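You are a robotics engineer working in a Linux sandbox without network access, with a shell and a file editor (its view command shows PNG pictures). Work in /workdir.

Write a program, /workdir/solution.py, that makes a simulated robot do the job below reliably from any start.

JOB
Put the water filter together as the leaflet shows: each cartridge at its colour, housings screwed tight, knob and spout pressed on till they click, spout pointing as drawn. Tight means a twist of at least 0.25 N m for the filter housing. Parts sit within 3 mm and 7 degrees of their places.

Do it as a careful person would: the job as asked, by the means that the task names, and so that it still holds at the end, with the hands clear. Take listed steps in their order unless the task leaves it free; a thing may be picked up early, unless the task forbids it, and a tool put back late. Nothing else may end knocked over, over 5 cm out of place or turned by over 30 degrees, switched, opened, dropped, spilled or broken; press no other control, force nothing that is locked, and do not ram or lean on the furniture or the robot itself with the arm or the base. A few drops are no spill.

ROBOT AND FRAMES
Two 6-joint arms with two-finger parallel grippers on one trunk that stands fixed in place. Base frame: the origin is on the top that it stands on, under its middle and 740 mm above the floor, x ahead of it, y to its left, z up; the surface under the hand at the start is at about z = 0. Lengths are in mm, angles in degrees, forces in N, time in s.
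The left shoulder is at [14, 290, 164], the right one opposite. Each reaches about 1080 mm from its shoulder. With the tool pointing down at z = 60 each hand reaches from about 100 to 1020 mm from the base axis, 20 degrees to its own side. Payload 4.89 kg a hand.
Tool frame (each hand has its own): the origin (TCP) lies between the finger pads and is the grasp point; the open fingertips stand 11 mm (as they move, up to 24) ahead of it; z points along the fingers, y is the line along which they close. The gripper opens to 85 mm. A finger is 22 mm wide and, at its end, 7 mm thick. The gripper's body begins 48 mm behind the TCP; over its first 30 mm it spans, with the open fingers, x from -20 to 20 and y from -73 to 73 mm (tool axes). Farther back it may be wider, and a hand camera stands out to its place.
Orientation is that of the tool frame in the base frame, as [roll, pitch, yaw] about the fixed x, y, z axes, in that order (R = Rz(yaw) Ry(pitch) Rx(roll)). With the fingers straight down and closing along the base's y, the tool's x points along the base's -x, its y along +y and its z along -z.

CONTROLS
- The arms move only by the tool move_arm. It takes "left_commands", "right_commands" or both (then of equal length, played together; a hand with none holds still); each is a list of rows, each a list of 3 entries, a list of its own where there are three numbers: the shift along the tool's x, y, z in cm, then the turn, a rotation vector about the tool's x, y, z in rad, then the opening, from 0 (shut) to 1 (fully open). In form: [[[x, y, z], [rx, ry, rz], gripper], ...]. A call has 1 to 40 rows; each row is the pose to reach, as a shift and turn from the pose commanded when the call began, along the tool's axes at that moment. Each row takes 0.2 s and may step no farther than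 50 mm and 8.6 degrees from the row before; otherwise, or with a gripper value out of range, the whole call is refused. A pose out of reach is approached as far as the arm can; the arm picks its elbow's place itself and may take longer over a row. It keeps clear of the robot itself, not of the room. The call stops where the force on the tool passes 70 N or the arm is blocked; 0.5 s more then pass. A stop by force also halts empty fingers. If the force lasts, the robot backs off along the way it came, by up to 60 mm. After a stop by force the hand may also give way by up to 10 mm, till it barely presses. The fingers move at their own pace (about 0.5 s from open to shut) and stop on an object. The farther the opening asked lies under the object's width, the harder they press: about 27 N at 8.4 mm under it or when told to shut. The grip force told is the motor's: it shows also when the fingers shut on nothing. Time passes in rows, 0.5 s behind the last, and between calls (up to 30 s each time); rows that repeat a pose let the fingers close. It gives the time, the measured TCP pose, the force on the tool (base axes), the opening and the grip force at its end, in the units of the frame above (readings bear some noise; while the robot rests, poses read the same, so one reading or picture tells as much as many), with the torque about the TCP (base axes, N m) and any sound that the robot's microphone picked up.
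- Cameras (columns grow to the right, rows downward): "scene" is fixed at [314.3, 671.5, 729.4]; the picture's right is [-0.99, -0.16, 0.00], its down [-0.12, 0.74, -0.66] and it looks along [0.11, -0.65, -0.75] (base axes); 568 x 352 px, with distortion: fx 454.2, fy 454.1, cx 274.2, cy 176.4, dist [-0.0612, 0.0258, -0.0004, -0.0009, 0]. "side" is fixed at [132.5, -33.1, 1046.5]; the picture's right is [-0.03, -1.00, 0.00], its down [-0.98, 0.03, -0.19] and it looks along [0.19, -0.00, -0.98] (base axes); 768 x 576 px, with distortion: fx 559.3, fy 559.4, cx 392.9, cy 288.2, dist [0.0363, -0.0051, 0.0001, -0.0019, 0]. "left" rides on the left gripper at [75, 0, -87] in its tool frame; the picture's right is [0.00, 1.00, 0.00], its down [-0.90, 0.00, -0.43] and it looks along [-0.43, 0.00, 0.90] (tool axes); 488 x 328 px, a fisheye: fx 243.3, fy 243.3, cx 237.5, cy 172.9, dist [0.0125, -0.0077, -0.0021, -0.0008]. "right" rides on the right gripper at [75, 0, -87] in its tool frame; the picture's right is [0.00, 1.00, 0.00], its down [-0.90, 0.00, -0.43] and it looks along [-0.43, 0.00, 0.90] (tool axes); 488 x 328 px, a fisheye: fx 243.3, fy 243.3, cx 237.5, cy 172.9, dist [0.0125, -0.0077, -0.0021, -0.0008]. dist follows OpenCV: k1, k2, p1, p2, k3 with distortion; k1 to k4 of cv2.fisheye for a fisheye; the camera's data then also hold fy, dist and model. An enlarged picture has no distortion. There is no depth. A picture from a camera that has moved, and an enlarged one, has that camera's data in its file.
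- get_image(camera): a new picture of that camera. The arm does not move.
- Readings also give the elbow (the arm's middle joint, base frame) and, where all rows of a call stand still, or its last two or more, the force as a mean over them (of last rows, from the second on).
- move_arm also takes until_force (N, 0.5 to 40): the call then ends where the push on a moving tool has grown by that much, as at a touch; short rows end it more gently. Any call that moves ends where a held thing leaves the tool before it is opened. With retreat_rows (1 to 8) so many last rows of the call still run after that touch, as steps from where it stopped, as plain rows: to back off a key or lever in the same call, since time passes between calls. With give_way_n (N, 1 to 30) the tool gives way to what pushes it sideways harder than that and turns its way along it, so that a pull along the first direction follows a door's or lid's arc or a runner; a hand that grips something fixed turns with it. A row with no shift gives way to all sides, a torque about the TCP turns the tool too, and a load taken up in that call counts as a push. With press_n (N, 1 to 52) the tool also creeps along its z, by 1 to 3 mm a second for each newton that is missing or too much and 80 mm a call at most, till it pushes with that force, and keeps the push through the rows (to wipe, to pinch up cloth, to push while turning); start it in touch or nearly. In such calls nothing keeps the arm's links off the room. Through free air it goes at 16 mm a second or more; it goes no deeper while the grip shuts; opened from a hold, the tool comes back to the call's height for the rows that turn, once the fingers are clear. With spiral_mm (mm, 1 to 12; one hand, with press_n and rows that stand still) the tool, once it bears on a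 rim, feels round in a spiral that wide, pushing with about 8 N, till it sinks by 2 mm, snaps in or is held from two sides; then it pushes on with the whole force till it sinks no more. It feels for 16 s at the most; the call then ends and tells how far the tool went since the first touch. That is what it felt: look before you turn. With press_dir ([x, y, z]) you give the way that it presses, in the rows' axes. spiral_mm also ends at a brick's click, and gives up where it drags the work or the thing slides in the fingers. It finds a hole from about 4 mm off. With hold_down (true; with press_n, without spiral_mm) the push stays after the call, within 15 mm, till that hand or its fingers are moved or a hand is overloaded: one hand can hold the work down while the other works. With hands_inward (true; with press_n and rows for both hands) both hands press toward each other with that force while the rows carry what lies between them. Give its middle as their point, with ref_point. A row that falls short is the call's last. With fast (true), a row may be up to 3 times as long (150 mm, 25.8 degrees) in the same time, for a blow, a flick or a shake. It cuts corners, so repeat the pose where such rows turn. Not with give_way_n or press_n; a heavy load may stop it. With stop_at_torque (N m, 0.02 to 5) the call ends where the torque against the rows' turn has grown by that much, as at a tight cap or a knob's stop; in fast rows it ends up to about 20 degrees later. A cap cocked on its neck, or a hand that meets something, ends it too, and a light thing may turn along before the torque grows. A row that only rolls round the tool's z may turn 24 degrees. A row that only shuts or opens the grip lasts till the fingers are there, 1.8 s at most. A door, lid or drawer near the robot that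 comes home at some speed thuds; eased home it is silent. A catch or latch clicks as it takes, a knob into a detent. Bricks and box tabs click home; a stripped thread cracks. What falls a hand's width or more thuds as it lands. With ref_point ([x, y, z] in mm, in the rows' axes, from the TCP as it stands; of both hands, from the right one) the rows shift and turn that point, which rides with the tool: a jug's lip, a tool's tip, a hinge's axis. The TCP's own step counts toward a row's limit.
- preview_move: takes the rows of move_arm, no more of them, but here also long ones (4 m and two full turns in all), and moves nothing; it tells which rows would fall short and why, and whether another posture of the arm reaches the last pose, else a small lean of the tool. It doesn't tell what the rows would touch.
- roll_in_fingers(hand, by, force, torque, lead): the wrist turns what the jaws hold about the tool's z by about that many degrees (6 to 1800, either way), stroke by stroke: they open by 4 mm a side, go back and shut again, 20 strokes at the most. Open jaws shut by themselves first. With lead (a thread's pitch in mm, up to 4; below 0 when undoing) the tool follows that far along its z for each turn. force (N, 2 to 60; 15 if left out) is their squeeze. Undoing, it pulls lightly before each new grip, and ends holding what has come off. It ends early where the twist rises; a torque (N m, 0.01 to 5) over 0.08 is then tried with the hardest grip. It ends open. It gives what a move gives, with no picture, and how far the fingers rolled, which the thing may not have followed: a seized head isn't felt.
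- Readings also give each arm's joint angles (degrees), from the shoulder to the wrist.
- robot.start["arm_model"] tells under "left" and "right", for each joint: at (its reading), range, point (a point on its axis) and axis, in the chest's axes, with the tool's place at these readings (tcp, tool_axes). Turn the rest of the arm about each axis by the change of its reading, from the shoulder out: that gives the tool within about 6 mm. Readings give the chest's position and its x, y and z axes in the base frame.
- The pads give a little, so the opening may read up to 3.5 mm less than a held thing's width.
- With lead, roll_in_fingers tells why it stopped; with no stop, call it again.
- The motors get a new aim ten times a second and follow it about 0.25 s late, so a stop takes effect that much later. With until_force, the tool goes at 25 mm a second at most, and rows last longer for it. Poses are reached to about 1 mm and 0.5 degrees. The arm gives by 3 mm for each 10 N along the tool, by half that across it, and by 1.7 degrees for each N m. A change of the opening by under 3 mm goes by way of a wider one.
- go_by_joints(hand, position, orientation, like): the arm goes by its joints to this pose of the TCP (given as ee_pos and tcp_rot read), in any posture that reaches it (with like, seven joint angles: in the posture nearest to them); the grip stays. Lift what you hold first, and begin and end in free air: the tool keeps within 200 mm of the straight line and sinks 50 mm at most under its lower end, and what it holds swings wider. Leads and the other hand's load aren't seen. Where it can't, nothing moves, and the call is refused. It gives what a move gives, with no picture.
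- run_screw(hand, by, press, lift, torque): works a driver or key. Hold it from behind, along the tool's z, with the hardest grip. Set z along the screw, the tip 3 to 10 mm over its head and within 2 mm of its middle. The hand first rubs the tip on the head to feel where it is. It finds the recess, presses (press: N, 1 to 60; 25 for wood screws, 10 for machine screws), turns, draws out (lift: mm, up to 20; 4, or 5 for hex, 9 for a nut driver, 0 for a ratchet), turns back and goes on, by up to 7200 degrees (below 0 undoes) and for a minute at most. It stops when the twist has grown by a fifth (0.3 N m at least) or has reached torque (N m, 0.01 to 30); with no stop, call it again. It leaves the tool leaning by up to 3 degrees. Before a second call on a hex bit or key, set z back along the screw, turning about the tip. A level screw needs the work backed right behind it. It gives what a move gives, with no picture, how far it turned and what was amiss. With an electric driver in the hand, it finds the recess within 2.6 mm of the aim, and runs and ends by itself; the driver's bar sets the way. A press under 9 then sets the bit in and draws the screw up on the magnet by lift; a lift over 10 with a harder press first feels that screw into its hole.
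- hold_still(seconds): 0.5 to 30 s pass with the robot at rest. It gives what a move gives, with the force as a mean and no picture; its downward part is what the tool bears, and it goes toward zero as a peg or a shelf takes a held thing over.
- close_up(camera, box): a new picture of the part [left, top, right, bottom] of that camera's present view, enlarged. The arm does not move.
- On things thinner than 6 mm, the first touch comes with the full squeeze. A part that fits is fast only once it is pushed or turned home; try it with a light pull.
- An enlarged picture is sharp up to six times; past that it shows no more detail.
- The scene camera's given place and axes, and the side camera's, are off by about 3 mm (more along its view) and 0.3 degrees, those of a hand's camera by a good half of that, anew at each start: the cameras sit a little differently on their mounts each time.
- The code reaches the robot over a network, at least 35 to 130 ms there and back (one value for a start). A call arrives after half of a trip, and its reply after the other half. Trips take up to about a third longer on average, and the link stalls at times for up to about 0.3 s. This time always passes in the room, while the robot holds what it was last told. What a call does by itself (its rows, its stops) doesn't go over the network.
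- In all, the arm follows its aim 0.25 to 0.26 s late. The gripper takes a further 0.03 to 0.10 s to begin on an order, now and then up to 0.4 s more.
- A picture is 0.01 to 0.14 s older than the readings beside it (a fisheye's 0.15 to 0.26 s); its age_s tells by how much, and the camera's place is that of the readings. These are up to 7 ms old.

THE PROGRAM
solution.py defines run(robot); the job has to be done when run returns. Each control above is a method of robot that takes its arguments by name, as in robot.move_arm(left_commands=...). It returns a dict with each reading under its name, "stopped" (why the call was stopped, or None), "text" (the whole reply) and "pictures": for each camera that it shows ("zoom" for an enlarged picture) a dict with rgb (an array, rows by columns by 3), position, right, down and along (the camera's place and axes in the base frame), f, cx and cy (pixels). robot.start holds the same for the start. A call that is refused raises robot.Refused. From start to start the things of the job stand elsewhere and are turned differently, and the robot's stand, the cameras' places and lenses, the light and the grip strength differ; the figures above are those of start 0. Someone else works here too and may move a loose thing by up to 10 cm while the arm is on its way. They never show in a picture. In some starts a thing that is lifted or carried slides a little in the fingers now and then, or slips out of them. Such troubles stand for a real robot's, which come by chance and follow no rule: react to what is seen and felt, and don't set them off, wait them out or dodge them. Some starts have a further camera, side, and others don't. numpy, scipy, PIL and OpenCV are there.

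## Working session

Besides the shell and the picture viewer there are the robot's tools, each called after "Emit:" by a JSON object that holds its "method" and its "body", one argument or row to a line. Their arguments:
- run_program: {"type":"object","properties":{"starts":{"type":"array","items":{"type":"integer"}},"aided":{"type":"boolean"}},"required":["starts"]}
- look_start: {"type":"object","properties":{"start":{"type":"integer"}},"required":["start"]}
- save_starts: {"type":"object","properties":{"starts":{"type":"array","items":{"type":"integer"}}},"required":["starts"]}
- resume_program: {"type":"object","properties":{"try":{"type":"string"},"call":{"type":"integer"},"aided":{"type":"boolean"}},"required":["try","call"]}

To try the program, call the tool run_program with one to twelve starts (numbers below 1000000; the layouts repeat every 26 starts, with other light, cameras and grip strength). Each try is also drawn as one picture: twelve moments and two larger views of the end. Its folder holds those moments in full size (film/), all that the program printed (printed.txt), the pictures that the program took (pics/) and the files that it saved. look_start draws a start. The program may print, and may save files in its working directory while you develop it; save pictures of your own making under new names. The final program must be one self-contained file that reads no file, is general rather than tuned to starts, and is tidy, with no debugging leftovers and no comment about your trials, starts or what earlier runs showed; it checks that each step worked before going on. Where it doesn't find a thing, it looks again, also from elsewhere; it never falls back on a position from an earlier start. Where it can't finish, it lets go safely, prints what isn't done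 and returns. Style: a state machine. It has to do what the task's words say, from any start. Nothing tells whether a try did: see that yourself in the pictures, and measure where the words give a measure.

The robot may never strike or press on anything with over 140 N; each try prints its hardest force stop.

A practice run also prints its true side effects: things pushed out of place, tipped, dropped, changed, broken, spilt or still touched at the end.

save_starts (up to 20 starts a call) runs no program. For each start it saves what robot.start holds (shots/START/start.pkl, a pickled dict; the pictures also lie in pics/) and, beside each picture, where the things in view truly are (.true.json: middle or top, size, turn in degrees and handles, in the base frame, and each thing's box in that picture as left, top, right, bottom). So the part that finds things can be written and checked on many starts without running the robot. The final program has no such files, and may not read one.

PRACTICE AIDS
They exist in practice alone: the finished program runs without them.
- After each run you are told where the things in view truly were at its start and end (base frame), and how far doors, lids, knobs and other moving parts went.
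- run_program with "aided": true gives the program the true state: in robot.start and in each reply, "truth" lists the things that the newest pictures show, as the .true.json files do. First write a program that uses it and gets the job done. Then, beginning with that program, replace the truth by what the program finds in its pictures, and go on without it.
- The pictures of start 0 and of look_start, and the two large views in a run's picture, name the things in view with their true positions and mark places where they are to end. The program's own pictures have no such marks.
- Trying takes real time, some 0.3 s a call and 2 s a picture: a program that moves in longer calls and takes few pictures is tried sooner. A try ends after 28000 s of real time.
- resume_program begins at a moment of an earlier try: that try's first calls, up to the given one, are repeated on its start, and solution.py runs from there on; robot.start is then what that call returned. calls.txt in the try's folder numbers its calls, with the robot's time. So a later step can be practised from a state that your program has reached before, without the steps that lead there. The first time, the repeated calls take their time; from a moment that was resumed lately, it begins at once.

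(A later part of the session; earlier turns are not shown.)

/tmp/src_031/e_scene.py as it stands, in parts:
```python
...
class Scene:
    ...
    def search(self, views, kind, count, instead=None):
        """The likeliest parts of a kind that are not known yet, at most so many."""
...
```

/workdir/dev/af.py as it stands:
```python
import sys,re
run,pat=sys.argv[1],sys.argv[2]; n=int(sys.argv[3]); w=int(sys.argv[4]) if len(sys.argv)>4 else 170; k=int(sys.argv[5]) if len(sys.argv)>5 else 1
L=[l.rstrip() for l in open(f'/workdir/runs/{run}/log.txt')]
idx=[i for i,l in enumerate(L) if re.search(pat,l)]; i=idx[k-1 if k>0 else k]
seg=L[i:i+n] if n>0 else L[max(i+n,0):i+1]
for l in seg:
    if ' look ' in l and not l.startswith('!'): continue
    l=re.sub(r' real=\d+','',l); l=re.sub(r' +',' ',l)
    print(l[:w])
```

Emit:
{"method": "run_program", "body": {
  "starts": [80,81,82,83,84,85,86,87,88,90,93,95],
  "aided": true
}}

```text
start 80: the program ran to its end; ended at 1064 s after 566 calls; force stops 0; side effects: none; picture: runs/032_start80/film.png
truly, at the start (base frame, mm): filter seal middle [272.0, 210.0, 20.0], turned 61.0 degrees; sediment cartridge middle [435.0, 365.0, 45.0], turned -126.0 degrees; filter seal middle [235.0, 144.0, 20.0], turned 61.0 degrees; carbon cartridge middle [584.0, 423.0, 45.0], turned -154.0 degrees; filter seal middle [198.0, 79.0, 20.0], turned 61.0 degrees; mineral cartridge middle [293.0, 376.0, 45.0], turned 126.0 degrees; filter housing middle [247.0, -111.0, 59.0], turned 94.0 degrees; filter housing middle [367.0, -249.0, 59.0], turned 120.0 degrees; filter housing middle [375.0, -149.0, 59.0], turned 125.0 degrees; filter spout middle [549.0, -219.0, 101.0], turned -39.0 degrees; filter tap knob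 middle [306.0, -11.0, 12.0], turned 164.0 degrees; water filter leaflet middle [638.0, 146.0, 133.0], turned -90.0 degrees; spout holder middle [526.0, -201.0, 23.0], turned -64.0 degrees; water filter base middle [413.0, 130.0, 32.0], turned -90.0 degrees; tall plate hoop middle [506.0, -480.0, 64.0], turned -90.0 degrees; tall plate hoop middle [464.0, -480.0, 64.0], turned -90.0 degrees
truly, at the end (base frame, mm): filter seal middle [405.0, 165.0, 33.0], turned -44.0 degrees; sediment cartridge middle [435.0, 365.0, 45.0], turned -126.0 degrees; filter seal middle [405.0, 251.0, 33.0], turned 1.0 degrees; carbon cartridge middle [584.0, 423.0, 45.0], turned -154.0 degrees; filter seal middle [308.0, 115.0, 2.0], turned 126.0 degrees; mineral cartridge middle [293.0, 376.0, 45.0], turned 126.0 degrees; filter housing middle [247.0, -111.0, 59.0], turned 94.0 degrees; filter housing middle [367.0, -249.0, 59.0], turned 120.0 degrees; filter housing middle [375.0, -149.0, 59.0], turned 125.0 degrees; filter spout middle [549.0, -219.0, 101.0], turned -39.0 degrees; filter tap knob middle [306.0, -11.0, 12.0], turned 164.0 degrees
plan S
DROP seal [339. 165.  99.]
carry: dropped on purpose
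DROP seal [403. 161. 121.]
carry: dropped on purpose
grasp: the fingers met something on their way to the seal
grasp: the fingers met something on their way to the seal
grasp: the fingers met something on their way to the seal
inspect: the seal is not where it seemed to be
choose: no seal is to be seen
choose: no seal is to be seen
choose: no seal is to be seen
inspect: the seal is not where it seemed to be
DROP seal [332. 118.  71.]
carry: dropped on purpose
carry: the seal slipped out of the fingers
Not done: the seal at (50, 0) on the base.
t 1063.6 real 1762 calls 566

start 81: the program ran to its end; ended at 979 s after 562 calls; force stops 0; side effects: none; picture: runs/032_start81/film.png
truly, at the start (base frame, mm): filter seal middle [209.0, 189.0, 20.0], turned 81.0 degrees; sediment cartridge middle [476.0, 439.0, 45.0], turned 20.0 degrees; filter seal middle [196.0, 115.0, 20.0], turned 81.0 degrees; carbon cartridge middle [463.0, 318.0, 45.0], turned -68.0 degrees; filter seal middle [184.0, 41.0, 20.0], turned 81.0 degrees; mineral cartridge middle [344.0, 313.0, 45.0], turned -95.0 degrees; filter housing middle [217.0, -166.0, 59.0], turned 51.0 degrees; filter housing middle [271.0, -305.0, 59.0], turned 21.0 degrees; filter housing middle [323.0, -177.0, 59.0], turned 79.0 degrees; filter spout middle [475.0, -278.0, 101.0], turned -71.0 degrees; filter tap knob middle [116.0, -45.0, 12.0], turned 155.0 degrees; water filter leaflet middle [619.0, 100.0, 133.0], turned -90.0 degrees; water filter base middle [363.0, 80.0, 32.0], turned -90.0 degrees; spout holder middle [466.0, -251.0, 23.0], turned -96.0 degrees; tall plate hoop middle [456.0, -530.0, 64.0], turned -90.0 degrees; tall plate hoop middle [414.0, -530.0, 64.0], turned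 -90.0 degrees
truly, at the end (base frame, mm): filter seal middle [299.0, 102.0, 27.0], turned 64.0 degrees; sediment cartridge middle [476.0, 439.0, 45.0], turned 20.0 degrees; filter seal middle [355.0, 200.0, 33.0], turned -26.0 degrees; carbon cartridge middle [463.0, 318.0, 45.0], turned -68.0 degrees; filter seal middle [355.0, 115.0, 33.0], turned 79.0 degrees; mineral cartridge middle [344.0, 313.0, 45.0], turned -95.0 degrees; filter housing middle [217.0, -166.0, 59.0], turned 51.0 degrees; filter housing middle [271.0, -305.0, 59.0], turned 21.0 degrees; filter housing middle [323.0, -177.0, 59.0], turned 79.0 degrees; filter spout middle [475.0, -278.0, 101.0], turned -71.0 degrees; filter tap knob middle [116.0, -45.0, 12.0], turned 155.0 degrees
plan S
DROP seal [343. 188. 113.]
carry: dropped on purpose
DROP seal [314.  86. 105.]
carry: dropped on purpose
grasp: the fingers did not close on the seal
grasp: the fingers did not close on the seal
DROP seal [306. 101.  91.]
carry: dropped on purpose
grasp: the fingers did not close on the seal
choose: no seal is to be seen
shove: no hand can reach the seal
shove: no hand can reach the seal
shove: no hand can reach the seal
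shove: no hand can reach the seal
Not done: the seal at (50, 0) on the base.
t 978.8 real 1634 calls 562

start 82: the program ran to its end; ended at 305 s after 201 calls; force stops 0; side effects: none; picture: runs/032_start82/film.png
truly, at the start (base frame, mm): filter seal middle [275.0, 312.0, 20.0], turned 90.0 degrees; sediment cartridge middle [450.0, 488.0, 45.0], turned 30.0 degrees; filter seal middle [275.0, 237.0, 20.0], turned 90.0 degrees; carbon cartridge middle [506.0, 386.0, 45.0], turned 169.0 degrees; filter seal middle [275.0, 162.0, 20.0], turned 90.0 degrees; mineral cartridge middle [440.0, 398.0, 45.0], turned 166.0 degrees; filter housing middle [203.0, -86.0, 59.0], turned -62.0 degrees; filter housing middle [296.0, -131.0, 59.0], turned 110.0 degrees; filter housing middle [383.0, -73.0, 59.0], turned -173.0 degrees; filter spout middle [581.0, -111.0, 101.0], turned -87.0 degrees; filter tap knob middle [265.0, 10.0, 12.0], turned 170.0 degrees; water filter leaflet middle [663.0, 230.0, 133.0], turned -90.0 degrees; spout holder middle [580.0, -82.0, 23.0], turned -112.0 degrees; water filter base middle [413.0, 180.0, 32.0], turned -90.0 degrees; seal board middle [275.0, 237.0, 9.0], turned -90.0 degrees; tall plate hoop middle [506.0, -430.0, 64.0], turned -90.0 degrees
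truly, at the end (base frame, mm): filter seal middle [406.0, 131.0, 33.0], turned 1.0 degrees; sediment cartridge middle [450.0, 488.0, 45.0], turned 30.0 degrees; filter seal middle [406.0, 215.0, 33.0], turned -93.0 degrees; carbon cartridge middle [506.0, 386.0, 45.0], turned 169.0 degrees; filter seal middle [406.0, 300.0, 33.0], turned 169.0 degrees; mineral cartridge middle [440.0, 398.0, 45.0], turned 166.0 degrees; filter housing middle [203.0, -86.0, 59.0], turned -62.0 degrees; filter housing middle [296.0, -131.0, 59.0], turned 110.0 degrees; filter housing middle [383.0, -73.0, 59.0], turned -173.0 degrees; filter spout middle [581.0, -111.0, 101.0], turned -87.0 degrees; filter tap knob middle [265.0, 10.0, 12.0], turned 170.0 degrees
plan S
DROP seal [405. 301.  80.]
carry: dropped on purpose
DROP seal [363. 220.  81.]
carry: dropped on purpose
grasp: the fingers did not close on the seal
DROP seal [402. 127.  80.]
carry: dropped on purpose
The water filter is assembled.
t 305.0 real 537 calls 201

start 83: the program ran to its end; ended at 565 s after 339 calls; force stops 0; side effects: none; picture: runs/032_start83/film.png
truly, at the start (base frame, mm): filter seal middle [203.0, 235.0, 20.0], turned 104.0 degrees; sediment cartridge middle [376.0, 409.0, 45.0], turned -38.0 degrees; filter seal middle [221.0, 162.0, 20.0], turned 104.0 degrees; carbon cartridge middle [400.0, 325.0, 45.0], turned 149.0 degrees; filter seal middle [239.0, 89.0, 20.0], turned 104.0 degrees; mineral cartridge middle [209.0, 323.0, 45.0], turned 82.0 degrees; filter housing middle [207.0, -190.0, 59.0], turned 105.0 degrees; filter housing middle [292.0, -286.0, 59.0], turned -2.0 degrees; filter housing middle [301.0, -156.0, 59.0], turned -72.0 degrees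; filter spout middle [452.0, -258.0, 101.0], turned -100.0 degrees; filter tap knob middle [163.0, -45.0, 12.0], turned -90.0 degrees; water filter leaflet middle [598.0, 225.0, 133.0], turned -88.0 degrees; spout holder middle [457.0, -230.0, 23.0], turned -125.0 degrees; water filter base middle [363.0, 80.0, 32.0], turned -90.0 degrees; tall plate hoop middle [456.0, -530.0, 64.0], turned -90.0 degrees; tall plate hoop middle [414.0, -530.0, 64.0], turned -90.0 degrees
truly, at the end (base frame, mm): filter seal middle [298.0, 139.0, 26.0], turned 107.0 degrees; sediment cartridge middle [376.0, 409.0, 45.0], turned -38.0 degrees; filter seal middle [354.0, 115.0, 33.0], turned 147.0 degrees; carbon cartridge middle [400.0, 325.0, 45.0], turned 149.0 degrees; filter seal middle [355.0, 199.0, 33.0], turned 76.0 degrees; mineral cartridge middle [209.0, 323.0, 45.0], turned 82.0 degrees; filter housing middle [207.0, -190.0, 59.0], turned 105.0 degrees; filter housing middle [292.0, -286.0, 59.0], turned -2.0 degrees; filter housing middle [301.0, -156.0, 59.0], turned -72.0 degrees; filter spout middle [452.0, -258.0, 101.0], turned -100.0 degrees; filter tap knob middle [163.0, -45.0, 12.0], turned -90.0 degrees
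plan S
DROP seal [333. 165. 106.]
carry: dropped on purpose
DROP seal [306. 131. 103.]
carry: dropped on purpose
DROP seal [287. 140.  90.]
carry: dropped on purpose
shove: no hand can reach the seal
shove: no hand can reach the seal
shove: no hand can reach the seal
shove: no hand can reach the seal
shove: no hand can reach the seal
shove: no hand can reach the seal
Not done: the seal at (50, 0) on the base.
t 565.0 real 1082 calls 339

start 84: the program ran to its end; ended at 318 s after 208 calls; force stops 0; side effects: none; picture: runs/032_start84/film.png
truly, at the start (base frame, mm): filter seal middle [139.0, 208.0, 20.0], turned 96.0 degrees; sediment cartridge middle [192.0, 506.0, 45.0], turned -105.0 degrees; filter seal middle [147.0, 133.0, 20.0], turned 96.0 degrees; carbon cartridge middle [351.0, 408.0, 45.0], turned -99.0 degrees; filter seal middle [155.0, 58.0, 20.0], turned 96.0 degrees; mineral cartridge middle [139.0, 315.0, 45.0], turned -156.0 degrees; filter housing middle [112.0, -161.0, 59.0], turned -129.0 degrees; filter housing middle [209.0, -284.0, 59.0], turned -155.0 degrees; filter housing middle [266.0, -188.0, 59.0], turned 162.0 degrees; filter spout middle [386.0, -210.0, 101.0], turned -87.0 degrees; filter tap knob middle [170.0, -21.0, 12.0], turned -61.0 degrees; water filter leaflet middle [560.0, 40.0, 133.0], turned -93.0 degrees; spout holder middle [385.0, -181.0, 23.0], turned -112.0 degrees; water filter base middle [313.0, 80.0, 32.0], turned -90.0 degrees; tall plate hoop middle [406.0, -530.0, 64.0], turned -90.0 degrees; tall plate hoop middle [364.0, -530.0, 64.0], turned -90.0 degrees
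truly, at the end (base frame, mm): filter seal middle [304.0, 32.0, 33.0], turned 115.0 degrees; sediment cartridge middle [192.0, 506.0, 45.0], turned -105.0 degrees; filter seal middle [304.0, 117.0, 33.0], turned 154.0 degrees; carbon cartridge middle [351.0, 408.0, 45.0], turned -99.0 degrees; filter seal middle [304.0, 200.0, 33.0], turned 58.0 degrees; mineral cartridge middle [139.0, 315.0, 45.0], turned -156.0 degrees; filter housing middle [112.0, -161.0, 59.0], turned -129.0 degrees; filter housing middle [209.0, -284.0, 59.0], turned -155.0 degrees; filter housing middle [266.0, -188.0, 59.0], turned 162.0 degrees; filter spout middle [386.0, -210.0, 101.0], turned -87.0 degrees; filter tap knob middle [170.0, -21.0, 12.0], turned -61.0 degrees
plan S
DROP seal [278. 162. 107.]
carry: dropped on purpose
DROP seal [284. 112. 114.]
carry: dropped on purpose
DROP seal [303.  31. 121.]
carry: dropped on purpose
The water filter is assembled.
t 318.4 real 574 calls 208

start 85: the program ran to its end; ended at 278 s after 196 calls; force stops 0; side effects: none; picture: runs/032_start85/film.png
truly, at the start (base frame, mm): filter seal middle [259.0, 277.0, 20.0], turned 94.0 degrees; sediment cartridge middle [339.0, 529.0, 45.0], turned 56.0 degrees; filter seal middle [264.0, 203.0, 20.0], turned 94.0 degrees; carbon cartridge middle [499.0, 406.0, 45.0], turned -95.0 degrees; filter seal middle [268.0, 128.0, 20.0], turned 94.0 degrees; mineral cartridge middle [297.0, 401.0, 45.0], turned 172.0 degrees; filter housing middle [281.0, -13.0, 59.0], turned -94.0 degrees; filter housing middle [305.0, -150.0, 59.0], turned 136.0 degrees; filter housing middle [409.0, -55.0, 59.0], turned 91.0 degrees; filter spout middle [522.0, -175.0, 101.0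], turned -87.0 degrees; filter tap knob middle [269.0, 51.0, 12.0], turned 118.0 degrees; water filter leaflet middle [630.0, 152.0, 133.0], turned -85.0 degrees; spout holder middle [520.0, -146.0, 23.0], turned -112.0 degrees; water filter base middle [413.0, 180.0, 32.0], turned -90.0 degrees; tall plate hoop middle [506.0, -430.0, 64.0], turned -90.0 degrees; tall plate hoop middle [464.0, -430.0, 64.0], turned -90.0 degrees
truly, at the end (base frame, mm): filter seal middle [405.0, 131.0, 33.0], turned -89.0 degrees; sediment cartridge middle [339.0, 529.0, 45.0], turned 56.0 degrees; filter seal middle [405.0, 214.0, 33.0], turned 139.0 degrees; carbon cartridge middle [499.0, 406.0, 45.0], turned -95.0 degrees; filter seal middle [405.0, 300.0, 33.0], turned 48.0 degrees; mineral cartridge middle [297.0, 401.0, 45.0], turned 172.0 degrees; filter housing middle [281.0, -13.0, 59.0], turned -94.0 degrees; filter housing middle [305.0, -150.0, 59.0], turned 136.0 degrees; filter housing middle [409.0, -55.0, 59.0], turned 91.0 degrees; filter spout middle [522.0, -175.0, 101.0], turned -87.0 degrees; filter tap knob middle [269.0, 51.0, 12.0], turned 118.0 degrees
plan S
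DROP seal [406. 296. 120.]
carry: dropped on purpose
DROP seal [378. 209. 111.]
carry: dropped on purpose
DROP seal [395. 150.  84.]
carry: dropped on purpose
The water filter is assembled.
t 277.8 real 528 calls 196

start 86: the program ran to its end; ended at 265 s after 181 calls; force stops 0; side effects: none; picture: runs/032_start86/film.png
truly, at the start (base frame, mm): filter seal middle [258.0, 195.0, 20.0], turned 73.0 degrees; sediment cartridge middle [477.0, 363.0, 45.0], turned -105.0 degrees; filter seal middle [237.0, 123.0, 20.0], turned 73.0 degrees; carbon cartridge middle [522.0, 202.0, 45.0], turned 154.0 degrees; filter seal middle [215.0, 51.0, 20.0], turned 73.0 degrees; mineral cartridge middle [307.0, 357.0, 45.0], turned 30.0 degrees; filter housing middle [131.0, -65.0, 59.0], turned 70.0 degrees; filter housing middle [431.0, -293.0, 59.0], turned -35.0 degrees; filter housing middle [386.0, -106.0, 59.0], turned 121.0 degrees; filter spout middle [574.0, -204.0, 101.0], turned -73.0 degrees; filter tap knob middle [230.0, -39.0, 12.0], turned 59.0 degrees; spout holder middle [565.0, -177.0, 23.0], turned -98.0 degrees; tall plate hoop middle [506.0, -480.0, 64.0], turned -90.0 degrees; tall plate hoop middle [464.0, -480.0, 64.0], turned -90.0 degrees; water filter leaflet middle [666.0, 119.0, 133.0], turned -91.0 degrees; tall plate hoop middle [422.0, -480.0, 64.0], turned -90.0 degrees
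truly, at the end (base frame, mm): filter seal middle [406.0, 80.0, 33.0], turned 56.0 degrees; sediment cartridge middle [477.0, 363.0, 45.0], turned -105.0 degrees; filter seal middle [405.0, 250.0, 33.0], turned -101.0 degrees; carbon cartridge middle [522.0, 202.0, 45.0], turned 154.0 degrees; filter seal middle [405.0, 165.0, 33.0], turned 163.0 degrees; mineral cartridge middle [307.0, 357.0, 45.0], turned 30.0 degrees; filter housing middle [131.0, -65.0, 59.0], turned 70.0 degrees; filter housing middle [431.0, -293.0, 59.0], turned -35.0 degrees; filter housing middle [386.0, -106.0, 59.0], turned 121.0 degrees; filter spout middle [574.0, -204.0, 101.0], turned -73.0 degrees; filter tap knob middle [230.0, -39.0, 12.0], turned 59.0 degrees
plan S
DROP seal [408. 246. 118.]
carry: dropped on purpose
DROP seal [405. 166. 120.]
carry: dropped on purpose
DROP seal [405.  84.  79.]
carry: dropped on purpose
The water filter is assembled.
t 264.5 real 509 calls 181

start 87: the program ran to its end; ended at 851 s after 443 calls; force stops 0; side effects: none; picture: runs/032_start87/film.png
truly, at the start (base frame, mm): filter seal middle [209.0, 188.0, 20.0], turned 78.0 degrees; sediment cartridge middle [474.0, 353.0, 45.0], turned 133.0 degrees; filter seal middle [194.0, 115.0, 20.0], turned 78.0 degrees; carbon cartridge middle [380.0, 315.0, 45.0], turned -133.0 degrees; filter seal middle [178.0, 41.0, 20.0], turned 78.0 degrees; mineral cartridge middle [297.0, 349.0, 45.0], turned 6.0 degrees; filter housing middle [255.0, -201.0, 59.0], turned 42.0 degrees; filter housing middle [317.0, -345.0, 59.0], turned -178.0 degrees; filter housing middle [352.0, -150.0, 59.0], turned 87.0 degrees; filter spout middle [458.0, -225.0, 101.0], turned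 -89.0 degrees; filter tap knob middle [89.0, 48.0, 12.0], turned 81.0 degrees; water filter leaflet middle [619.0, 100.0, 133.0], turned -90.0 degrees; spout holder middle [458.0, -196.0, 23.0], turned -114.0 degrees; water filter base middle [363.0, 80.0, 32.0], turned -90.0 degrees
truly, at the end (base frame, mm): filter seal middle [355.0, 115.0, 33.0], turned 136.0 degrees; sediment cartridge middle [474.0, 353.0, 45.0], turned 133.0 degrees; filter seal middle [299.0, 156.0, 26.0], turned 65.0 degrees; carbon cartridge middle [380.0, 315.0, 45.0], turned -133.0 degrees; filter seal middle [355.0, 200.0, 33.0], turned 4.0 degrees; mineral cartridge middle [297.0, 349.0, 45.0], turned 6.0 degrees; filter housing middle [255.0, -201.0, 59.0], turned 42.0 degrees; filter housing middle [317.0, -345.0, 59.0], turned -178.0 degrees; filter housing middle [352.0, -150.0, 59.0], turned 87.0 degrees; filter spout middle [458.0, -225.0, 101.0], turned -89.0 degrees; filter tap knob middle [89.0, 48.0, 12.0], turned 81.0 degrees
plan S
DROP seal [303. 157.  98.]
carry: dropped on purpose
DROP seal [353. 111. 120.]
carry: dropped on purpose
choose: no seal is to be seen
choose: no seal is to be seen
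choose: no seal is to be seen
choose: no seal is to be seen
choose: no seal is to be seen
choose: no seal is to be seen
choose: no seal is to be seen
Not done: the seal at (50, 0) on the base.
t 851.0 real 1461 calls 443

start 88: the program ran to its end; ended at 1023 s after 592 calls; force stops 0; side effects: none; picture: runs/032_start88/film.png
truly, at the start (base frame, mm): filter seal middle [223.0, 73.0, 20.0], turned 107.0 degrees; sediment cartridge middle [419.0, 291.0, 45.0], turned 78.0 degrees; filter seal middle [244.0, 2.0, 20.0], turned 107.0 degrees; carbon cartridge middle [512.0, 155.0, 45.0], turned -149.0 degrees; filter seal middle [266.0, -70.0, 20.0], turned 107.0 degrees; mineral cartridge middle [284.0, 223.0, 45.0], turned -140.0 degrees; filter housing middle [277.0, -325.0, 59.0], turned 88.0 degrees; filter housing middle [414.0, -326.0, 59.0], turned 33.0 degrees; filter housing middle [365.0, -204.0, 59.0], turned 70.0 degrees; filter spout middle [520.0, -342.0, 101.0], turned -93.0 degrees; filter tap knob middle [276.0, -211.0, 12.0], turned 77.0 degrees; tall plate hoop middle [506.0, -580.0, 64.0], turned -90.0 degrees; tall plate hoop middle [464.0, -580.0, 64.0], turned -90.0 degrees; tall plate hoop middle [422.0, -580.0, 64.0], turned -90.0 degrees; spout holder middle [521.0, -313.0, 23.0], turned -118.0 degrees; water filter leaflet middle [657.0, 49.0, 133.0], turned -88.0 degrees
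truly, at the end (base frame, mm): filter seal middle [355.0, 94.0, 33.0], turned 141.0 degrees; sediment cartridge middle [419.0, 291.0, 45.0], turned 78.0 degrees; filter seal middle [404.0, 65.0, 33.0], turned -91.0 degrees; carbon cartridge middle [512.0, 155.0, 45.0], turned -149.0 degrees; filter seal middle [405.0, 149.0, 33.0], turned -179.0 degrees; mineral cartridge middle [284.0, 223.0, 45.0], turned -140.0 degrees; filter housing middle [277.0, -325.0, 59.0], turned 88.0 degrees; filter housing middle [414.0, -326.0, 59.0], turned 33.0 degrees; filter housing middle [365.0, -204.0, 59.0], turned 70.0 degrees; filter spout middle [520.0, -342.0, 101.0], turned -93.0 degrees; filter tap knob middle [276.0, -211.0, 12.0], turned 77.0 degrees
plan S
DROP seal [339. 106. 100.]
carry: dropped on purpose
DROP seal [402.  68. 119.]
carry: dropped on purpose
grasp: the fingers did not close on the seal
grasp: the fingers did not close on the seal
grasp: the fingers did not close on the seal
grasp: the fingers did not close on the seal
grasp: the fingers did not close on the seal
grasp: the fingers did not close on the seal
grasp: the fingers did not close on the seal
Not done: the seal at (50, 0) on the base.
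t 1022.6 real 1760 calls 592

start 90: the program ran to its end; ended at 552 s after 313 calls; force stops 0; side effects: none; picture: runs/032_start90/film.png
truly, at the start (base frame, mm): filter seal middle [259.0, 165.0, 20.0], turned 90.0 degrees; sediment cartridge middle [443.0, 408.0, 45.0], turned -102.0 degrees; filter seal middle [259.0, 90.0, 20.0], turned 90.0 degrees; carbon cartridge middle [380.0, 296.0, 45.0], turned -99.0 degrees; filter seal middle [258.0, 15.0, 20.0], turned 90.0 degrees; mineral cartridge middle [266.0, 315.0, 45.0], turned -30.0 degrees; filter housing middle [190.0, -183.0, 59.0], turned -116.0 degrees; filter housing middle [308.0, -323.0, 59.0], turned 70.0 degrees; filter housing middle [297.0, -202.0, 59.0], turned -107.0 degrees; filter spout middle [615.0, -304.0, 101.0], turned -62.0 degrees; filter tap knob middle [188.0, -6.0, 12.0], turned 116.0 degrees; spout holder middle [602.0, -278.0, 23.0], turned -87.0 degrees; water filter leaflet middle [631.0, 13.0, 133.0], turned -101.0 degrees; tall plate hoop middle [506.0, -580.0, 64.0], turned -90.0 degrees; tall plate hoop middle [464.0, -580.0, 64.0], turned -90.0 degrees; tall plate hoop middle [422.0, -580.0, 64.0], turned -90.0 degrees
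truly, at the end (base frame, mm): filter seal middle [405.0, -19.0, 33.0], turned -26.0 degrees; sediment cartridge middle [443.0, 408.0, 45.0], turned -102.0 degrees; filter seal middle [405.0, 150.0, 33.0], turned -5.0 degrees; carbon cartridge middle [380.0, 296.0, 45.0], turned -99.0 degrees; filter seal middle [405.0, 65.0, 33.0], turned -85.0 degrees; mineral cartridge middle [266.0, 315.0, 45.0], turned -30.0 degrees; filter housing middle [190.0, -183.0, 59.0], turned -116.0 degrees; filter housing middle [308.0, -323.0, 59.0], turned 70.0 degrees; filter housing middle [297.0, -202.0, 59.0], turned -107.0 degrees; filter spout middle [615.0, -304.0, 101.0], turned -62.0 degrees; filter tap knob middle [188.0, -6.0, 12.0], turned 116.0 degrees
plan S
DROP seal [375. 133. 108.]
carry: dropped on purpose
DROP seal [404.  62. 120.]
carry: dropped on purpose
DROP seal [375.  39. 107.]
carry: dropped on purpose
The water filter is assembled.
t 551.9 real 1070 calls 313

start 93: the program ran to its end; ended at 275 s after 182 calls; force stops 0; side effects: none; picture: runs/032_start93/film.png
truly, at the start (base frame, mm): filter seal middle [158.0, 151.0, 20.0], turned 83.0 degrees; sediment cartridge middle [307.0, 507.0, 45.0], turned -122.0 degrees; filter seal middle [149.0, 77.0, 20.0], turned 83.0 degrees; carbon cartridge middle [401.0, 351.0, 45.0], turned 36.0 degrees; filter seal middle [140.0, 2.0, 20.0], turned 83.0 degrees; mineral cartridge middle [224.0, 413.0, 45.0], turned -103.0 degrees; filter housing middle [208.0, -211.0, 59.0], turned -96.0 degrees; filter housing middle [322.0, -278.0, 59.0], turned -31.0 degrees; filter housing middle [347.0, -125.0, 59.0], turned 136.0 degrees; filter spout middle [508.0, -210.0, 101.0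], turned -88.0 degrees; filter tap knob middle [221.0, -133.0, 12.0], turned 64.0 degrees; water filter leaflet middle [557.0, 180.0, 133.0], turned -91.0 degrees; tall plate hoop middle [406.0, -480.0, 64.0], turned -90.0 degrees; tall plate hoop middle [364.0, -480.0, 64.0], turned -90.0 degrees; spout holder middle [507.0, -181.0, 23.0], turned -113.0 degrees; tall plate hoop middle [322.0, -480.0, 64.0], turned -90.0 degrees
truly, at the end (base frame, mm): filter seal middle [305.0, 165.0, 33.0], turned 141.0 degrees; sediment cartridge middle [307.0, 507.0, 45.0], turned -122.0 degrees; filter seal middle [304.0, 251.0, 33.0], turned -106.0 degrees; carbon cartridge middle [401.0, 351.0, 45.0], turned 36.0 degrees; filter seal middle [305.0, 80.0, 33.0], turned 112.0 degrees; mineral cartridge middle [224.0, 413.0, 45.0], turned -103.0 degrees; filter housing middle [208.0, -211.0, 59.0], turned -96.0 degrees; filter housing middle [322.0, -278.0, 59.0], turned -31.0 degrees; filter housing middle [347.0, -125.0, 59.0], turned 136.0 degrees; filter spout middle [508.0, -210.0, 101.0], turned -88.0 degrees; filter tap knob middle [221.0, -133.0, 12.0], turned 64.0 degrees
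plan S
DROP seal [298. 227. 114.]
carry: dropped on purpose
DROP seal [293. 161. 115.]
carry: dropped on purpose
DROP seal [305.  83.  79.]
carry: dropped on purpose
The water filter is assembled.
t 275.3 real 516 calls 182

start 95: the program ran to its end; ended at 641 s after 372 calls; force stops 0; side effects: none; picture: runs/032_start95/film.png
truly, at the start (base frame, mm): filter seal middle [146.0, 119.0, 20.0], turned 117.0 degrees; sediment cartridge middle [339.0, 352.0, 45.0], turned 95.0 degrees; filter seal middle [180.0, 52.0, 20.0], turned 117.0 degrees; carbon cartridge middle [444.0, 362.0, 45.0], turned 69.0 degrees; filter seal middle [214.0, -14.0, 20.0], turned 117.0 degrees; mineral cartridge middle [177.0, 241.0, 45.0], turned -74.0 degrees; filter housing middle [185.0, -207.0, 59.0], turned -89.0 degrees; filter housing middle [307.0, -306.0, 59.0], turned -20.0 degrees; filter housing middle [401.0, -180.0, 59.0], turned -167.0 degrees; filter spout middle [545.0, -235.0, 101.0], turned -80.0 degrees; filter tap knob middle [197.0, -118.0, 12.0], turned -18.0 degrees; water filter leaflet middle [607.0, 160.0, 133.0], turned -90.0 degrees; spout holder middle [540.0, -206.0, 23.0], turned -105.0 degrees; tall plate hoop middle [456.0, -530.0, 64.0], turned -90.0 degrees; water filter base middle [363.0, 80.0, 32.0], turned -90.0 degrees; tall plate hoop middle [414.0, -530.0, 64.0], turned -90.0 degrees
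truly, at the end (base frame, mm): filter seal middle [355.0, 199.0, 33.0], turned 27.0 degrees; sediment cartridge middle [339.0, 352.0, 45.0], turned 95.0 degrees; filter seal middle [299.0, 88.0, 27.0], turned 101.0 degrees; carbon cartridge middle [444.0, 362.0, 45.0], turned 69.0 degrees; filter seal middle [356.0, 114.0, 33.0], turned 68.0 degrees; mineral cartridge middle [177.0, 241.0, 45.0], turned -74.0 degrees; filter housing middle [185.0, -207.0, 59.0], turned -89.0 degrees; filter housing middle [307.0, -306.0, 59.0], turned -20.0 degrees; filter housing middle [401.0, -180.0, 59.0], turned -167.0 degrees; filter spout middle [545.0, -235.0, 101.0], turned -80.0 degrees; filter tap knob middle [197.0, -118.0, 12.0], turned -18.0 degrees
plan S
DROP seal [285. 108.  92.]
carry: dropped on purpose
DROP seal [324.  80. 107.]
carry: dropped on purpose
grasp: the fingers did not close on the seal
DROP seal [304.  86.  88.]
carry: dropped on purpose
shove: no hand can reach the seal
grasp: the fingers did not close on the seal
choose: no seal is to be seen
shove: no hand can reach the seal
shove: no hand can reach the seal
Not done: the seal at (50, 0) on the base.
t 641.2 real 1203 calls 372
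```

```bash
cd /workdir; python3 dev/af.py 032_start83 'DROP seal at \[28' 45 170 | grep -v "^   #.* [lr][0-9]" | head -40; echo ======; python3 dev/af.py 032_start88 'did not close' -22 200 | head -40
```

```text
DROP seal at [287. 140.1 90.1] row 3 of 6
 #174 l3 [287.3, 135.9, 107.9] [167.7, -12.2, 160.5] F [-0.8, -0.7, 0.6] Mz 0.04 gap 64.9
!!! carry Setback dropped on purpose
RECOVER [10 seal sb1] t=243 #174
 #176 l6 [286.2, 137.4, 167.8] [167.7, -12.2, 160.5] F [-0.7, -0.5, 0.1] Mz -0.03 gap 64.9
SURVEY [10 seal sb1] t=245 #176
 #178 l9 [384.5, 241.0, 430.0] [179.9, -15.2, -179.9] F [-0.7, -0.3, 0.1] Mz -0.01 gap 64.9
 #181 l11 [113.1, 181.2, 619.4] [-179.8, 0.0, 135.0] F [1.1, 0.7, 0.0] Mz -0.01 gap 64.9
 #183 r10 [385.1, -139.9, 429.5] [179.7, -15.3, 180.0] F [-0.4, -0.8, 0.5] Mz 0.01 gap 85.4
 #186 r10 [111.4, -178.2, 620.9] [180.0, -0.1, -135.0] F [0.9, 0.0, -0.4] Mz -0.01 gap 85.4
 #188 l9 [251.4, 150.1, 399.4] [-180.0, -20.3, -180.0] F [0.4, -0.5, -0.3] Mz -0.02 gap 64.9
 #191 l9 [112.4, 182.3, 624.7] [-179.9, 0.1, 134.9] F [1.4, -0.2, -0.3] Mz 0.04 gap 64.9
 #193 r9 [270.2, -200.7, 398.6] [-179.9, -20.4, 180.0] F [-0.2, 0.0, -0.7] Mz 0.0 gap 85.4
 fit v44 spout sup 0.45 ev 0 at [ 456. -229.9 20.1] moved [0.2 0.3 0.1] turned 100.5 err [-0.9 -0.1 -0.3] tilt 0.8/1 yaw -101 (1)
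 scene base [355. 80. 0.]; leaflet [502. 222. 0.]; seal boar [221. 163. 0.]; spout hol [ 456. -230. 0.]; yellow ca [377. 410. 0.]; green car [209. 323. -0.]; housing [ 30
CHOOSE [10 seal sb1] t=269 #195
INSPECT [10 seal sb1] t=269 #195
 #197 r9 [112.2, -177.9, 622.3] [179.9, 0.0, -134.8] F [0.0, 0.6, -0.7] Mz 0.01 gap 85.4
 #199 l17 [336.5, 192.9, 99.0] [-179.8, 19.9, -179.7] F [-0.1, -0.2, 0.0] Mz -0.01 gap 85.2
 #203 l23 [332.1, 193.9, 94.8] [174.2, -19.3, 16.7] F [1.0, -0.7, 0.4] Mz -0.06 gap 85.2
 #204 l4 [331.6, 193.2, 94.8] [180.0, -20.1, 0.2] F [-0.7, 0.1, -0.7] Mz -0.01 gap 85.2
 fit v48 seal sup 0.95 ev 99 at [355.2 199.1 31. ] moved [0.1 0. 0.1] turned 2.4 err [0.1 0.1 0.4] tilt 2.4/0 (2)
 parts [355. 199. 33.] tilt 2 axis -174
CHOOSE [10 seal sb1] t=288 #206
REOPEN [10 seal sb1] t=288 #206
CHOOSE [10 seal sb1] t=288 #206
SHOVE [10 seal sb1] t=288 #206
!!! shove Setback no hand can reach the seal
RECOVER [10 seal sb2] t=288 #206
 #208 l6 [331.6, 193.9, 155.2] [179.9, -20.1, 0.2] F [-1.0, -0.5, 0.6] Mz 0.0 gap 85.2
SURVEY [10 seal sb2] t=306 #208
 #210 l23 [392.6, 233.6, 404.8] [-177.6, -12.0, 164.0] F [-1.1, -0.2, 0.6] Mz 0.0 gap 85.2
 #211 l4 [385.4, 238.9, 430.0] [-179.8, -14.9, 179.9] F [-0.6, 0.7, 0.4] Mz -0.02 gap 85.2
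 #214 l11 [111.2, 176.7, 621.5] [-179.8, -0.1, 135.0] F [0.2, -0.2, -0.7] Mz 0.04 gap 85.2
 #216 r10 [384.2, -142.1, 428.9] [-179.9, -14.9, -180.0] F [1.8, -0.4, 0.5] Mz -0.02 gap 85.4
======
RELEASE [9 seal sb1] t=408 #225
 #226 r1 [404.9, 65.4, 51.4] [-179.6, 0.4, 179.6] F [-0.4, 0.0, 0.0] Mz 0.01 gap 74.1
 #228 r6 [404.6, 64.7, 112.2] [-179.8, 0.7, 179.7] F [-0.7, -0.4, -0.6] Mz 0.01 gap 74.1
CHECK [9 seal sb1] t=410 #228
 fit v51 base sup 0.77 ev 171 at [405.4 30.6 0. ] moved [ 0. -0.1 0. ] turned 0.0 err [0.9 0.6 0. ] tilt 0.0/0 (1)
 fit v51 seal sup 0.94 ev 32 at [404.4 65.8 30.5] moved [-1.1 0.2 -1. ] turned 0.2 err [ 0.4 0.8 -0.1] tilt 0.2/0 (1)
CHOOSE [9 seal sb1] t=410 #229
ACCEPT [9 seal sb1] t=410 #229
CHOOSE [10 seal sb0] t=410 #229
REOPEN [10 seal sb0] t=410 #229
CHOOSE [10 seal sb0] t=410 #229
 #231 r4 [355.9, 105.9, 112.7] [179.7, 0.4, 178.6] F [0.5, -0.6, 0.0] Mz 0.0 gap 74.1
 grasp right SEAT slant 0 cost 59 [355.6 106.3 52.6]
AIM [10 seal sb0] t=414 #231
 fit v52 seal board sup 0.50 ev 48 at [241.4 7. -0. ] moved [-4.7 -0.5 -0. ] turned 0.9 err [-3.6 5. 0. ] tilt 0.0/0 (2)
 fit v52 seal sup 0.94 ev 54 at [356.1 106.4 30.9] moved [0.5 0. 0. ] turned 0.0 err [0.1 0.4 0.3] tilt 0.0/0 (1)
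GRASP [10 seal sb0] t=414 #233
 #234 r1 [355.0, 105.4, 101.4] [179.7, 0.3, 178.6] F [0.4, -0.6, 0.2] Mz -0.01 gap 74.1
 #235 r10 {'until_force': 4} [356.3, 106.9, 52.4] [-179.8, 0.2, 178.6] F [-0.2, 0.4, 0.0] Mz -0.01 gap 74.1
 #236 r1 [356.3, 107.6, 55.9] [-179.6, 0.3, 178.6] F [-1.0, -0.1, 8.3] Mz -0.01 gap 47.7
!!! grasp Setback the fingers did not close on the seal
```

```bash
cd /workdir; cat > /tmp/sg.py <<'EOF'
import re,glob,sys
for f in sorted(glob.glob('runs/%s*/log.txt'%sys.argv[1])):
    L=open(f).read().split('\n'); last=''
    for i,l in enumerate(L):
        if l.strip().startswith('fit') and ' seal sup' in l: last=l
        if l.startswith('GRASP') and 'seal' in l:
            seg=[]
            for m in L[i+1:i+6]:
                if not m.startswith('   #'): break
                seg.append(m)
            P=[re.search(r'\[([-\d., ]+)\] \[([-\d., ]+)\] F \[([-\d., ]+)\].*gap ([\d.]+)',m) for m in seg]
            P=[p for p in P if p]
            if len(P)<2: continue
            z=[float(p[1].split(',')[2]) for p in P]
            if 33.5<z[1]<37.5 and 'tilt 0.0/0' in last: continue
            e=re.search(r'at (\[.*?\]).*err (\[.*?\]) tilt (\S+)',last)
            k=next((j for j,p in enumerate(P) if float(p[4])<62),len(P)-1)
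            print(f[5:16], e and re.sub(' +',' ',' '.join(e.groups())),'z',z[k-1],'->',z[k],'Fz',P[k][3].split(',')[2],'gap',P[k][4],'touch'*('touch' in seg[1]))
EOF
python3 /tmp/sg.py 032
```

```text
032_start80 [235.7 144.5 17.4] [ 0.7 0.5 -0.2] 0.0/0 z 33.0 -> 33.3 Fz  0.9 gap 55.7 
032_start80 [402.2 158.8 42.4] [-0.1 -0.1 0.6] 21.9/23 z 104.2 -> 65.4 Fz  -0.3 gap 74.2 touch
032_start80 [403.1 157.5 42.2] [ 0.8 -1.3 0.4] 22.1/23 z 105.9 -> 67.2 Fz  0.5 gap 74.0 touch
032_start80 [402.4 158.4 42.2] [ 0.1 -0.4 0.4] 21.9/23 z 105.5 -> 66.5 Fz  -0.1 gap 74.0 touch
032_start80 [402.7 157.8 42.2] [ 0.4 -1. 0.4] 21.0/23 z 57.6 -> 57.8 Fz  1.0 gap 55.6 
032_start80 [343.7 164.3 21.3] [-1.1 -0.7 0.9] 48.4/50 z 39.9 -> 39.7 Fz  -0.9 gap 54.5 touch
032_start80 [294.7 110.7 1.8] [-0.3 -0.4 2.2] 2.8/180 z 21.4 -> 22.5 Fz  2.6 gap 54.4 
032_start81 [197.1 115.3 17.4] [ 1.1 0.3 -0.2] 0.0/0 z 32.4 -> 32.9 Fz  0.0 gap 55.1 
032_start81 [347.3 190.1 42. ] [-0.4 -0.6 0.2] 24.1/24 z 57.5 -> 57.5 Fz  -0.6 gap 55.6 
032_start81 [310.6 89.9 31.8] [-0.4 -0.1 1.2] 1.0/0 z 53.4 -> 56.4 Fz  7.4 gap 47.7 
032_start81 [311.3 90.1 30.9] [0.3 0.1 0.3] 0.0/0 z 53.4 -> 56.3 Fz  9.3 gap 47.7 
032_start81 [311.3 90.1 30.9] [ 0.2 -0.9 0.3] 1.7/0 z 52.5 -> 52.3 Fz  -0.6 gap 54.6 
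032_start81 [209.8 189.3 17.4] [ 0.8 0.3 -0.2] 0.0/0 z 32.8 -> 33.0 Fz  0.5 gap 55.6 
032_start81 [306.4 99.2 32. ] [ 0.1 -0.9 0.4] 8.4/9 z 52.0 -> 52.0 Fz  -0.3 gap 46.9 
032_start82 [362.3 218.2 38.1] [-1.7 -0.9 2.3] 25.4/27 z 54.9 -> 57.9 Fz  8.7 gap 49.3 
032_start82 [357.5 227.3 32.9] [ 0. -0.6 1.2] 12.4/12 z 49.1 -> 49.2 Fz  0.4 gap 55.6 
032_start83 [332.1 162.6 40.1] [ 0.7 -1. 1.4] 17.5/18 z 58.0 -> 58.0 Fz  0.3 gap 55.3 
032_start83 [221.3 160.6 17.4] [ 0.3 -1.4 -0.2] 0.0/0 z 33.5 -> 33.7 Fz  0.2 gap 55.3 
032_start83 [304.2 132.1 30.9] [ 0.2 -0.9 0.3] 0.0/0 z 52.3 -> 52.0 Fz  0.0 gap 54.4 
032_start84 [277.7 168. 39.8] [0.2 0.5 0.1] 17.8/18 z 55.0 -> 55.4 Fz  0.6 gap 55.0 
032_start84 [290. 170.3 40.6] [-0.3 -0.4 0.8] 18.7/160 z 55.3 -> 55.5 Fz  0.6 gap 55.3 
032_start84 [301.5 17.8 42.9] [ 0.3 -0.1 1.1] 22.7/24 z 58.7 -> 59.0 Fz  0.0 gap 55.5 
032_start85 [268.6 127. 17.4] [ 0.6 -1. -0.2] 0.0/0 z 33.1 -> 33.3 Fz  0.3 gap 55.3 
032_start85 [406.3 295.2 41.7] [ 0.4 -0.6 0.9] 21.1/22 z 56.5 -> 57.8 Fz  2.9 gap 55.6 
032_start85 [263.7 201.5 17.4] [-0.3 -1.5 -0.2] 0.0/0 z 33.1 -> 33.4 Fz  0.8 gap 54.4 
032_start85 [378.2 209.6 47. ] [-0.1 0.4 0. ] 34.0/35 z 60.0 -> 60.1 Fz  0.8 gap 55.0 
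032_start85 [396.9 154.5 47.9] [ 0.6 -0.2 0.8] 35.5/37 z 60.9 -> 61.2 Fz  2.6 gap 55.7 
032_start86 [237.3 123.1 17.4] [ 0.3 0.1 -0.2] 0.0/0 z 33.1 -> 33.4 Fz  0.6 gap 55.0 
032_start86 [407.6 247.1 40.9] [0. 0.4 0.1] 19.9/21 z 54.6 -> 54.7 Fz  0.0 gap 54.4 
032_start86 [258.6 195.2 17.4] [ 0.6 0.2 -0.2] 0.0/0 z 32.1 -> 32.5 Fz  -0.4 gap 55.4 
032_start86 [405.5 82.3 40.4] [0.3 0. 0.6] 17.4/19 z 55.6 -> 55.2 Fz  -0.8 gap 54.5 
032_start87 [179.3 41.7 17.4] [ 1.3 0.7 -0.2] 0.0/0 z 33.4 -> 33.5 Fz  0.2 gap 55.0 
032_start87 [209.7 188.8 17.4] [ 0.7 0.8 -0.2] 0.0/0 z 33.3 -> 33.8 Fz  0.1 gap 55.2 
032_start87 [352.5 108.8 42.1] [0.2 0. 0.3] 21.9/23 z 56.6 -> 57.0 Fz  0.4 gap 55.8 
032_start88 [398.6 55. 42.9] [1. 0.2 1.1] 22.7/24 z 56.7 -> 56.8 Fz  1.1 gap 55.4 
032_start88 [356.1 106.4 30.9] [0.1 0.4 0.3] 0.0/0 z 52.4 -> 55.9 Fz  8.3 gap 47.7 
032_start88 [356.5 103.9 31.2] [0.5 0.8 0.6] 1.1/0 z 52.7 -> 56.3 Fz  7.9 gap 47.5 
032_start88 [355.7 103.2 30.9] [0.7 0.2 0.3] 0.0/0 z 52.2 -> 55.8 Fz  8.6 gap 47.8 
032_start88 [355.9 99.7 30.9] [-0.1 -0.3 0.3] 0.0/0 z 52.7 -> 56.1 Fz  7.1 gap 47.5 
032_start88 [356.3 97.7 30.9] [ 0.3 -0.3 0.3] 0.0/0 z 52.8 -> 56.3 Fz  9.2 gap 47.7 
032_start88 [356.7 96.6 30.9] [0.7 0.6 0.3] 0.0/0 z 52.9 -> 55.8 Fz  5.3 gap 47.0 
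032_start88 [355.5 93.7 30.9] [ 0.5 -0.3 0.3] 0.0/0 z 52.2 -> 56.3 Fz  8.8 gap 47.6 
032_start90 [259.1 90.4 17.4] [ 0.1 0.4 -0.2] 0.0/0 z 33.0 -> 32.9 Fz  -0.1 gap 54.9 
032_start90 [374.2 132.5 40.6] [-0.5 -0.9 0.9] 20.2/20 z 55.4 -> 55.6 Fz  -0.1 gap 55.5 
032_start90 [258.1 14.6 17.4] [ 0.1 -0.4 -0.2] 0.0/0 z 33.4 -> 33.6 Fz  0.4 gap 55.0 
032_start90 [404. 61.5 41.3] [-0.3 -0.3 0.5] 20.0/21 z 56.8 -> 57.1 Fz  0.2 gap 55.1 
032_start90 [259.3 165.9 17.4] [ 0.3 0.9 -0.2] 0.0/0 z 33.4 -> 33.5 Fz  -0.3 gap 54.8 
032_start90 [375.1 38.8 40.1] [-0.5 -0.7 0.3] 19.4/19 z 54.9 -> 55.1 Fz  0.1 gap 55.2 
032_start93 [299.3 235.2 48.1] [-0.2 -0.1 -0. ] 37.4/39 z 60.8 -> 61.0 Fz  0.1 gap 55.2 
032_start93 [293.1 162.2 41.1] [ 0.3 -0.1 -0.6] 21.5/24 z 55.6 -> 55.6 Fz  0.1 gap 55.4 
032_start93 [140.4 1.9 17.4] [ 0.4 -0.1 -0.2] 0.0/0 z 38.0 -> 37.9 Fz  -0.2 gap 55.6 
032_start95 [321.1 72.9 30.9] [ 0.1 -0.1 0.3] 0.0/0 z 50.4 -> 51.1 Fz  0.6 gap 55.6 
032_start95 [275.6 106.3 0.6] [0.5 0.2 1. ] 2.6/0 z 22.0 -> 25.8 Fz  7.8 gap 48.1 
032_start95 [275.2 108.1 0.6] [0.2 0.1 1. ] 0.8/0 z 18.6 -> 20.4 Fz  3.6 gap 55.5 
032_start95 [355.2 113.9 33.1] [1.1 0. 2.5] 3.9/0 z 55.1 -> 57.2 Fz  7.3 gap 48.5 
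```

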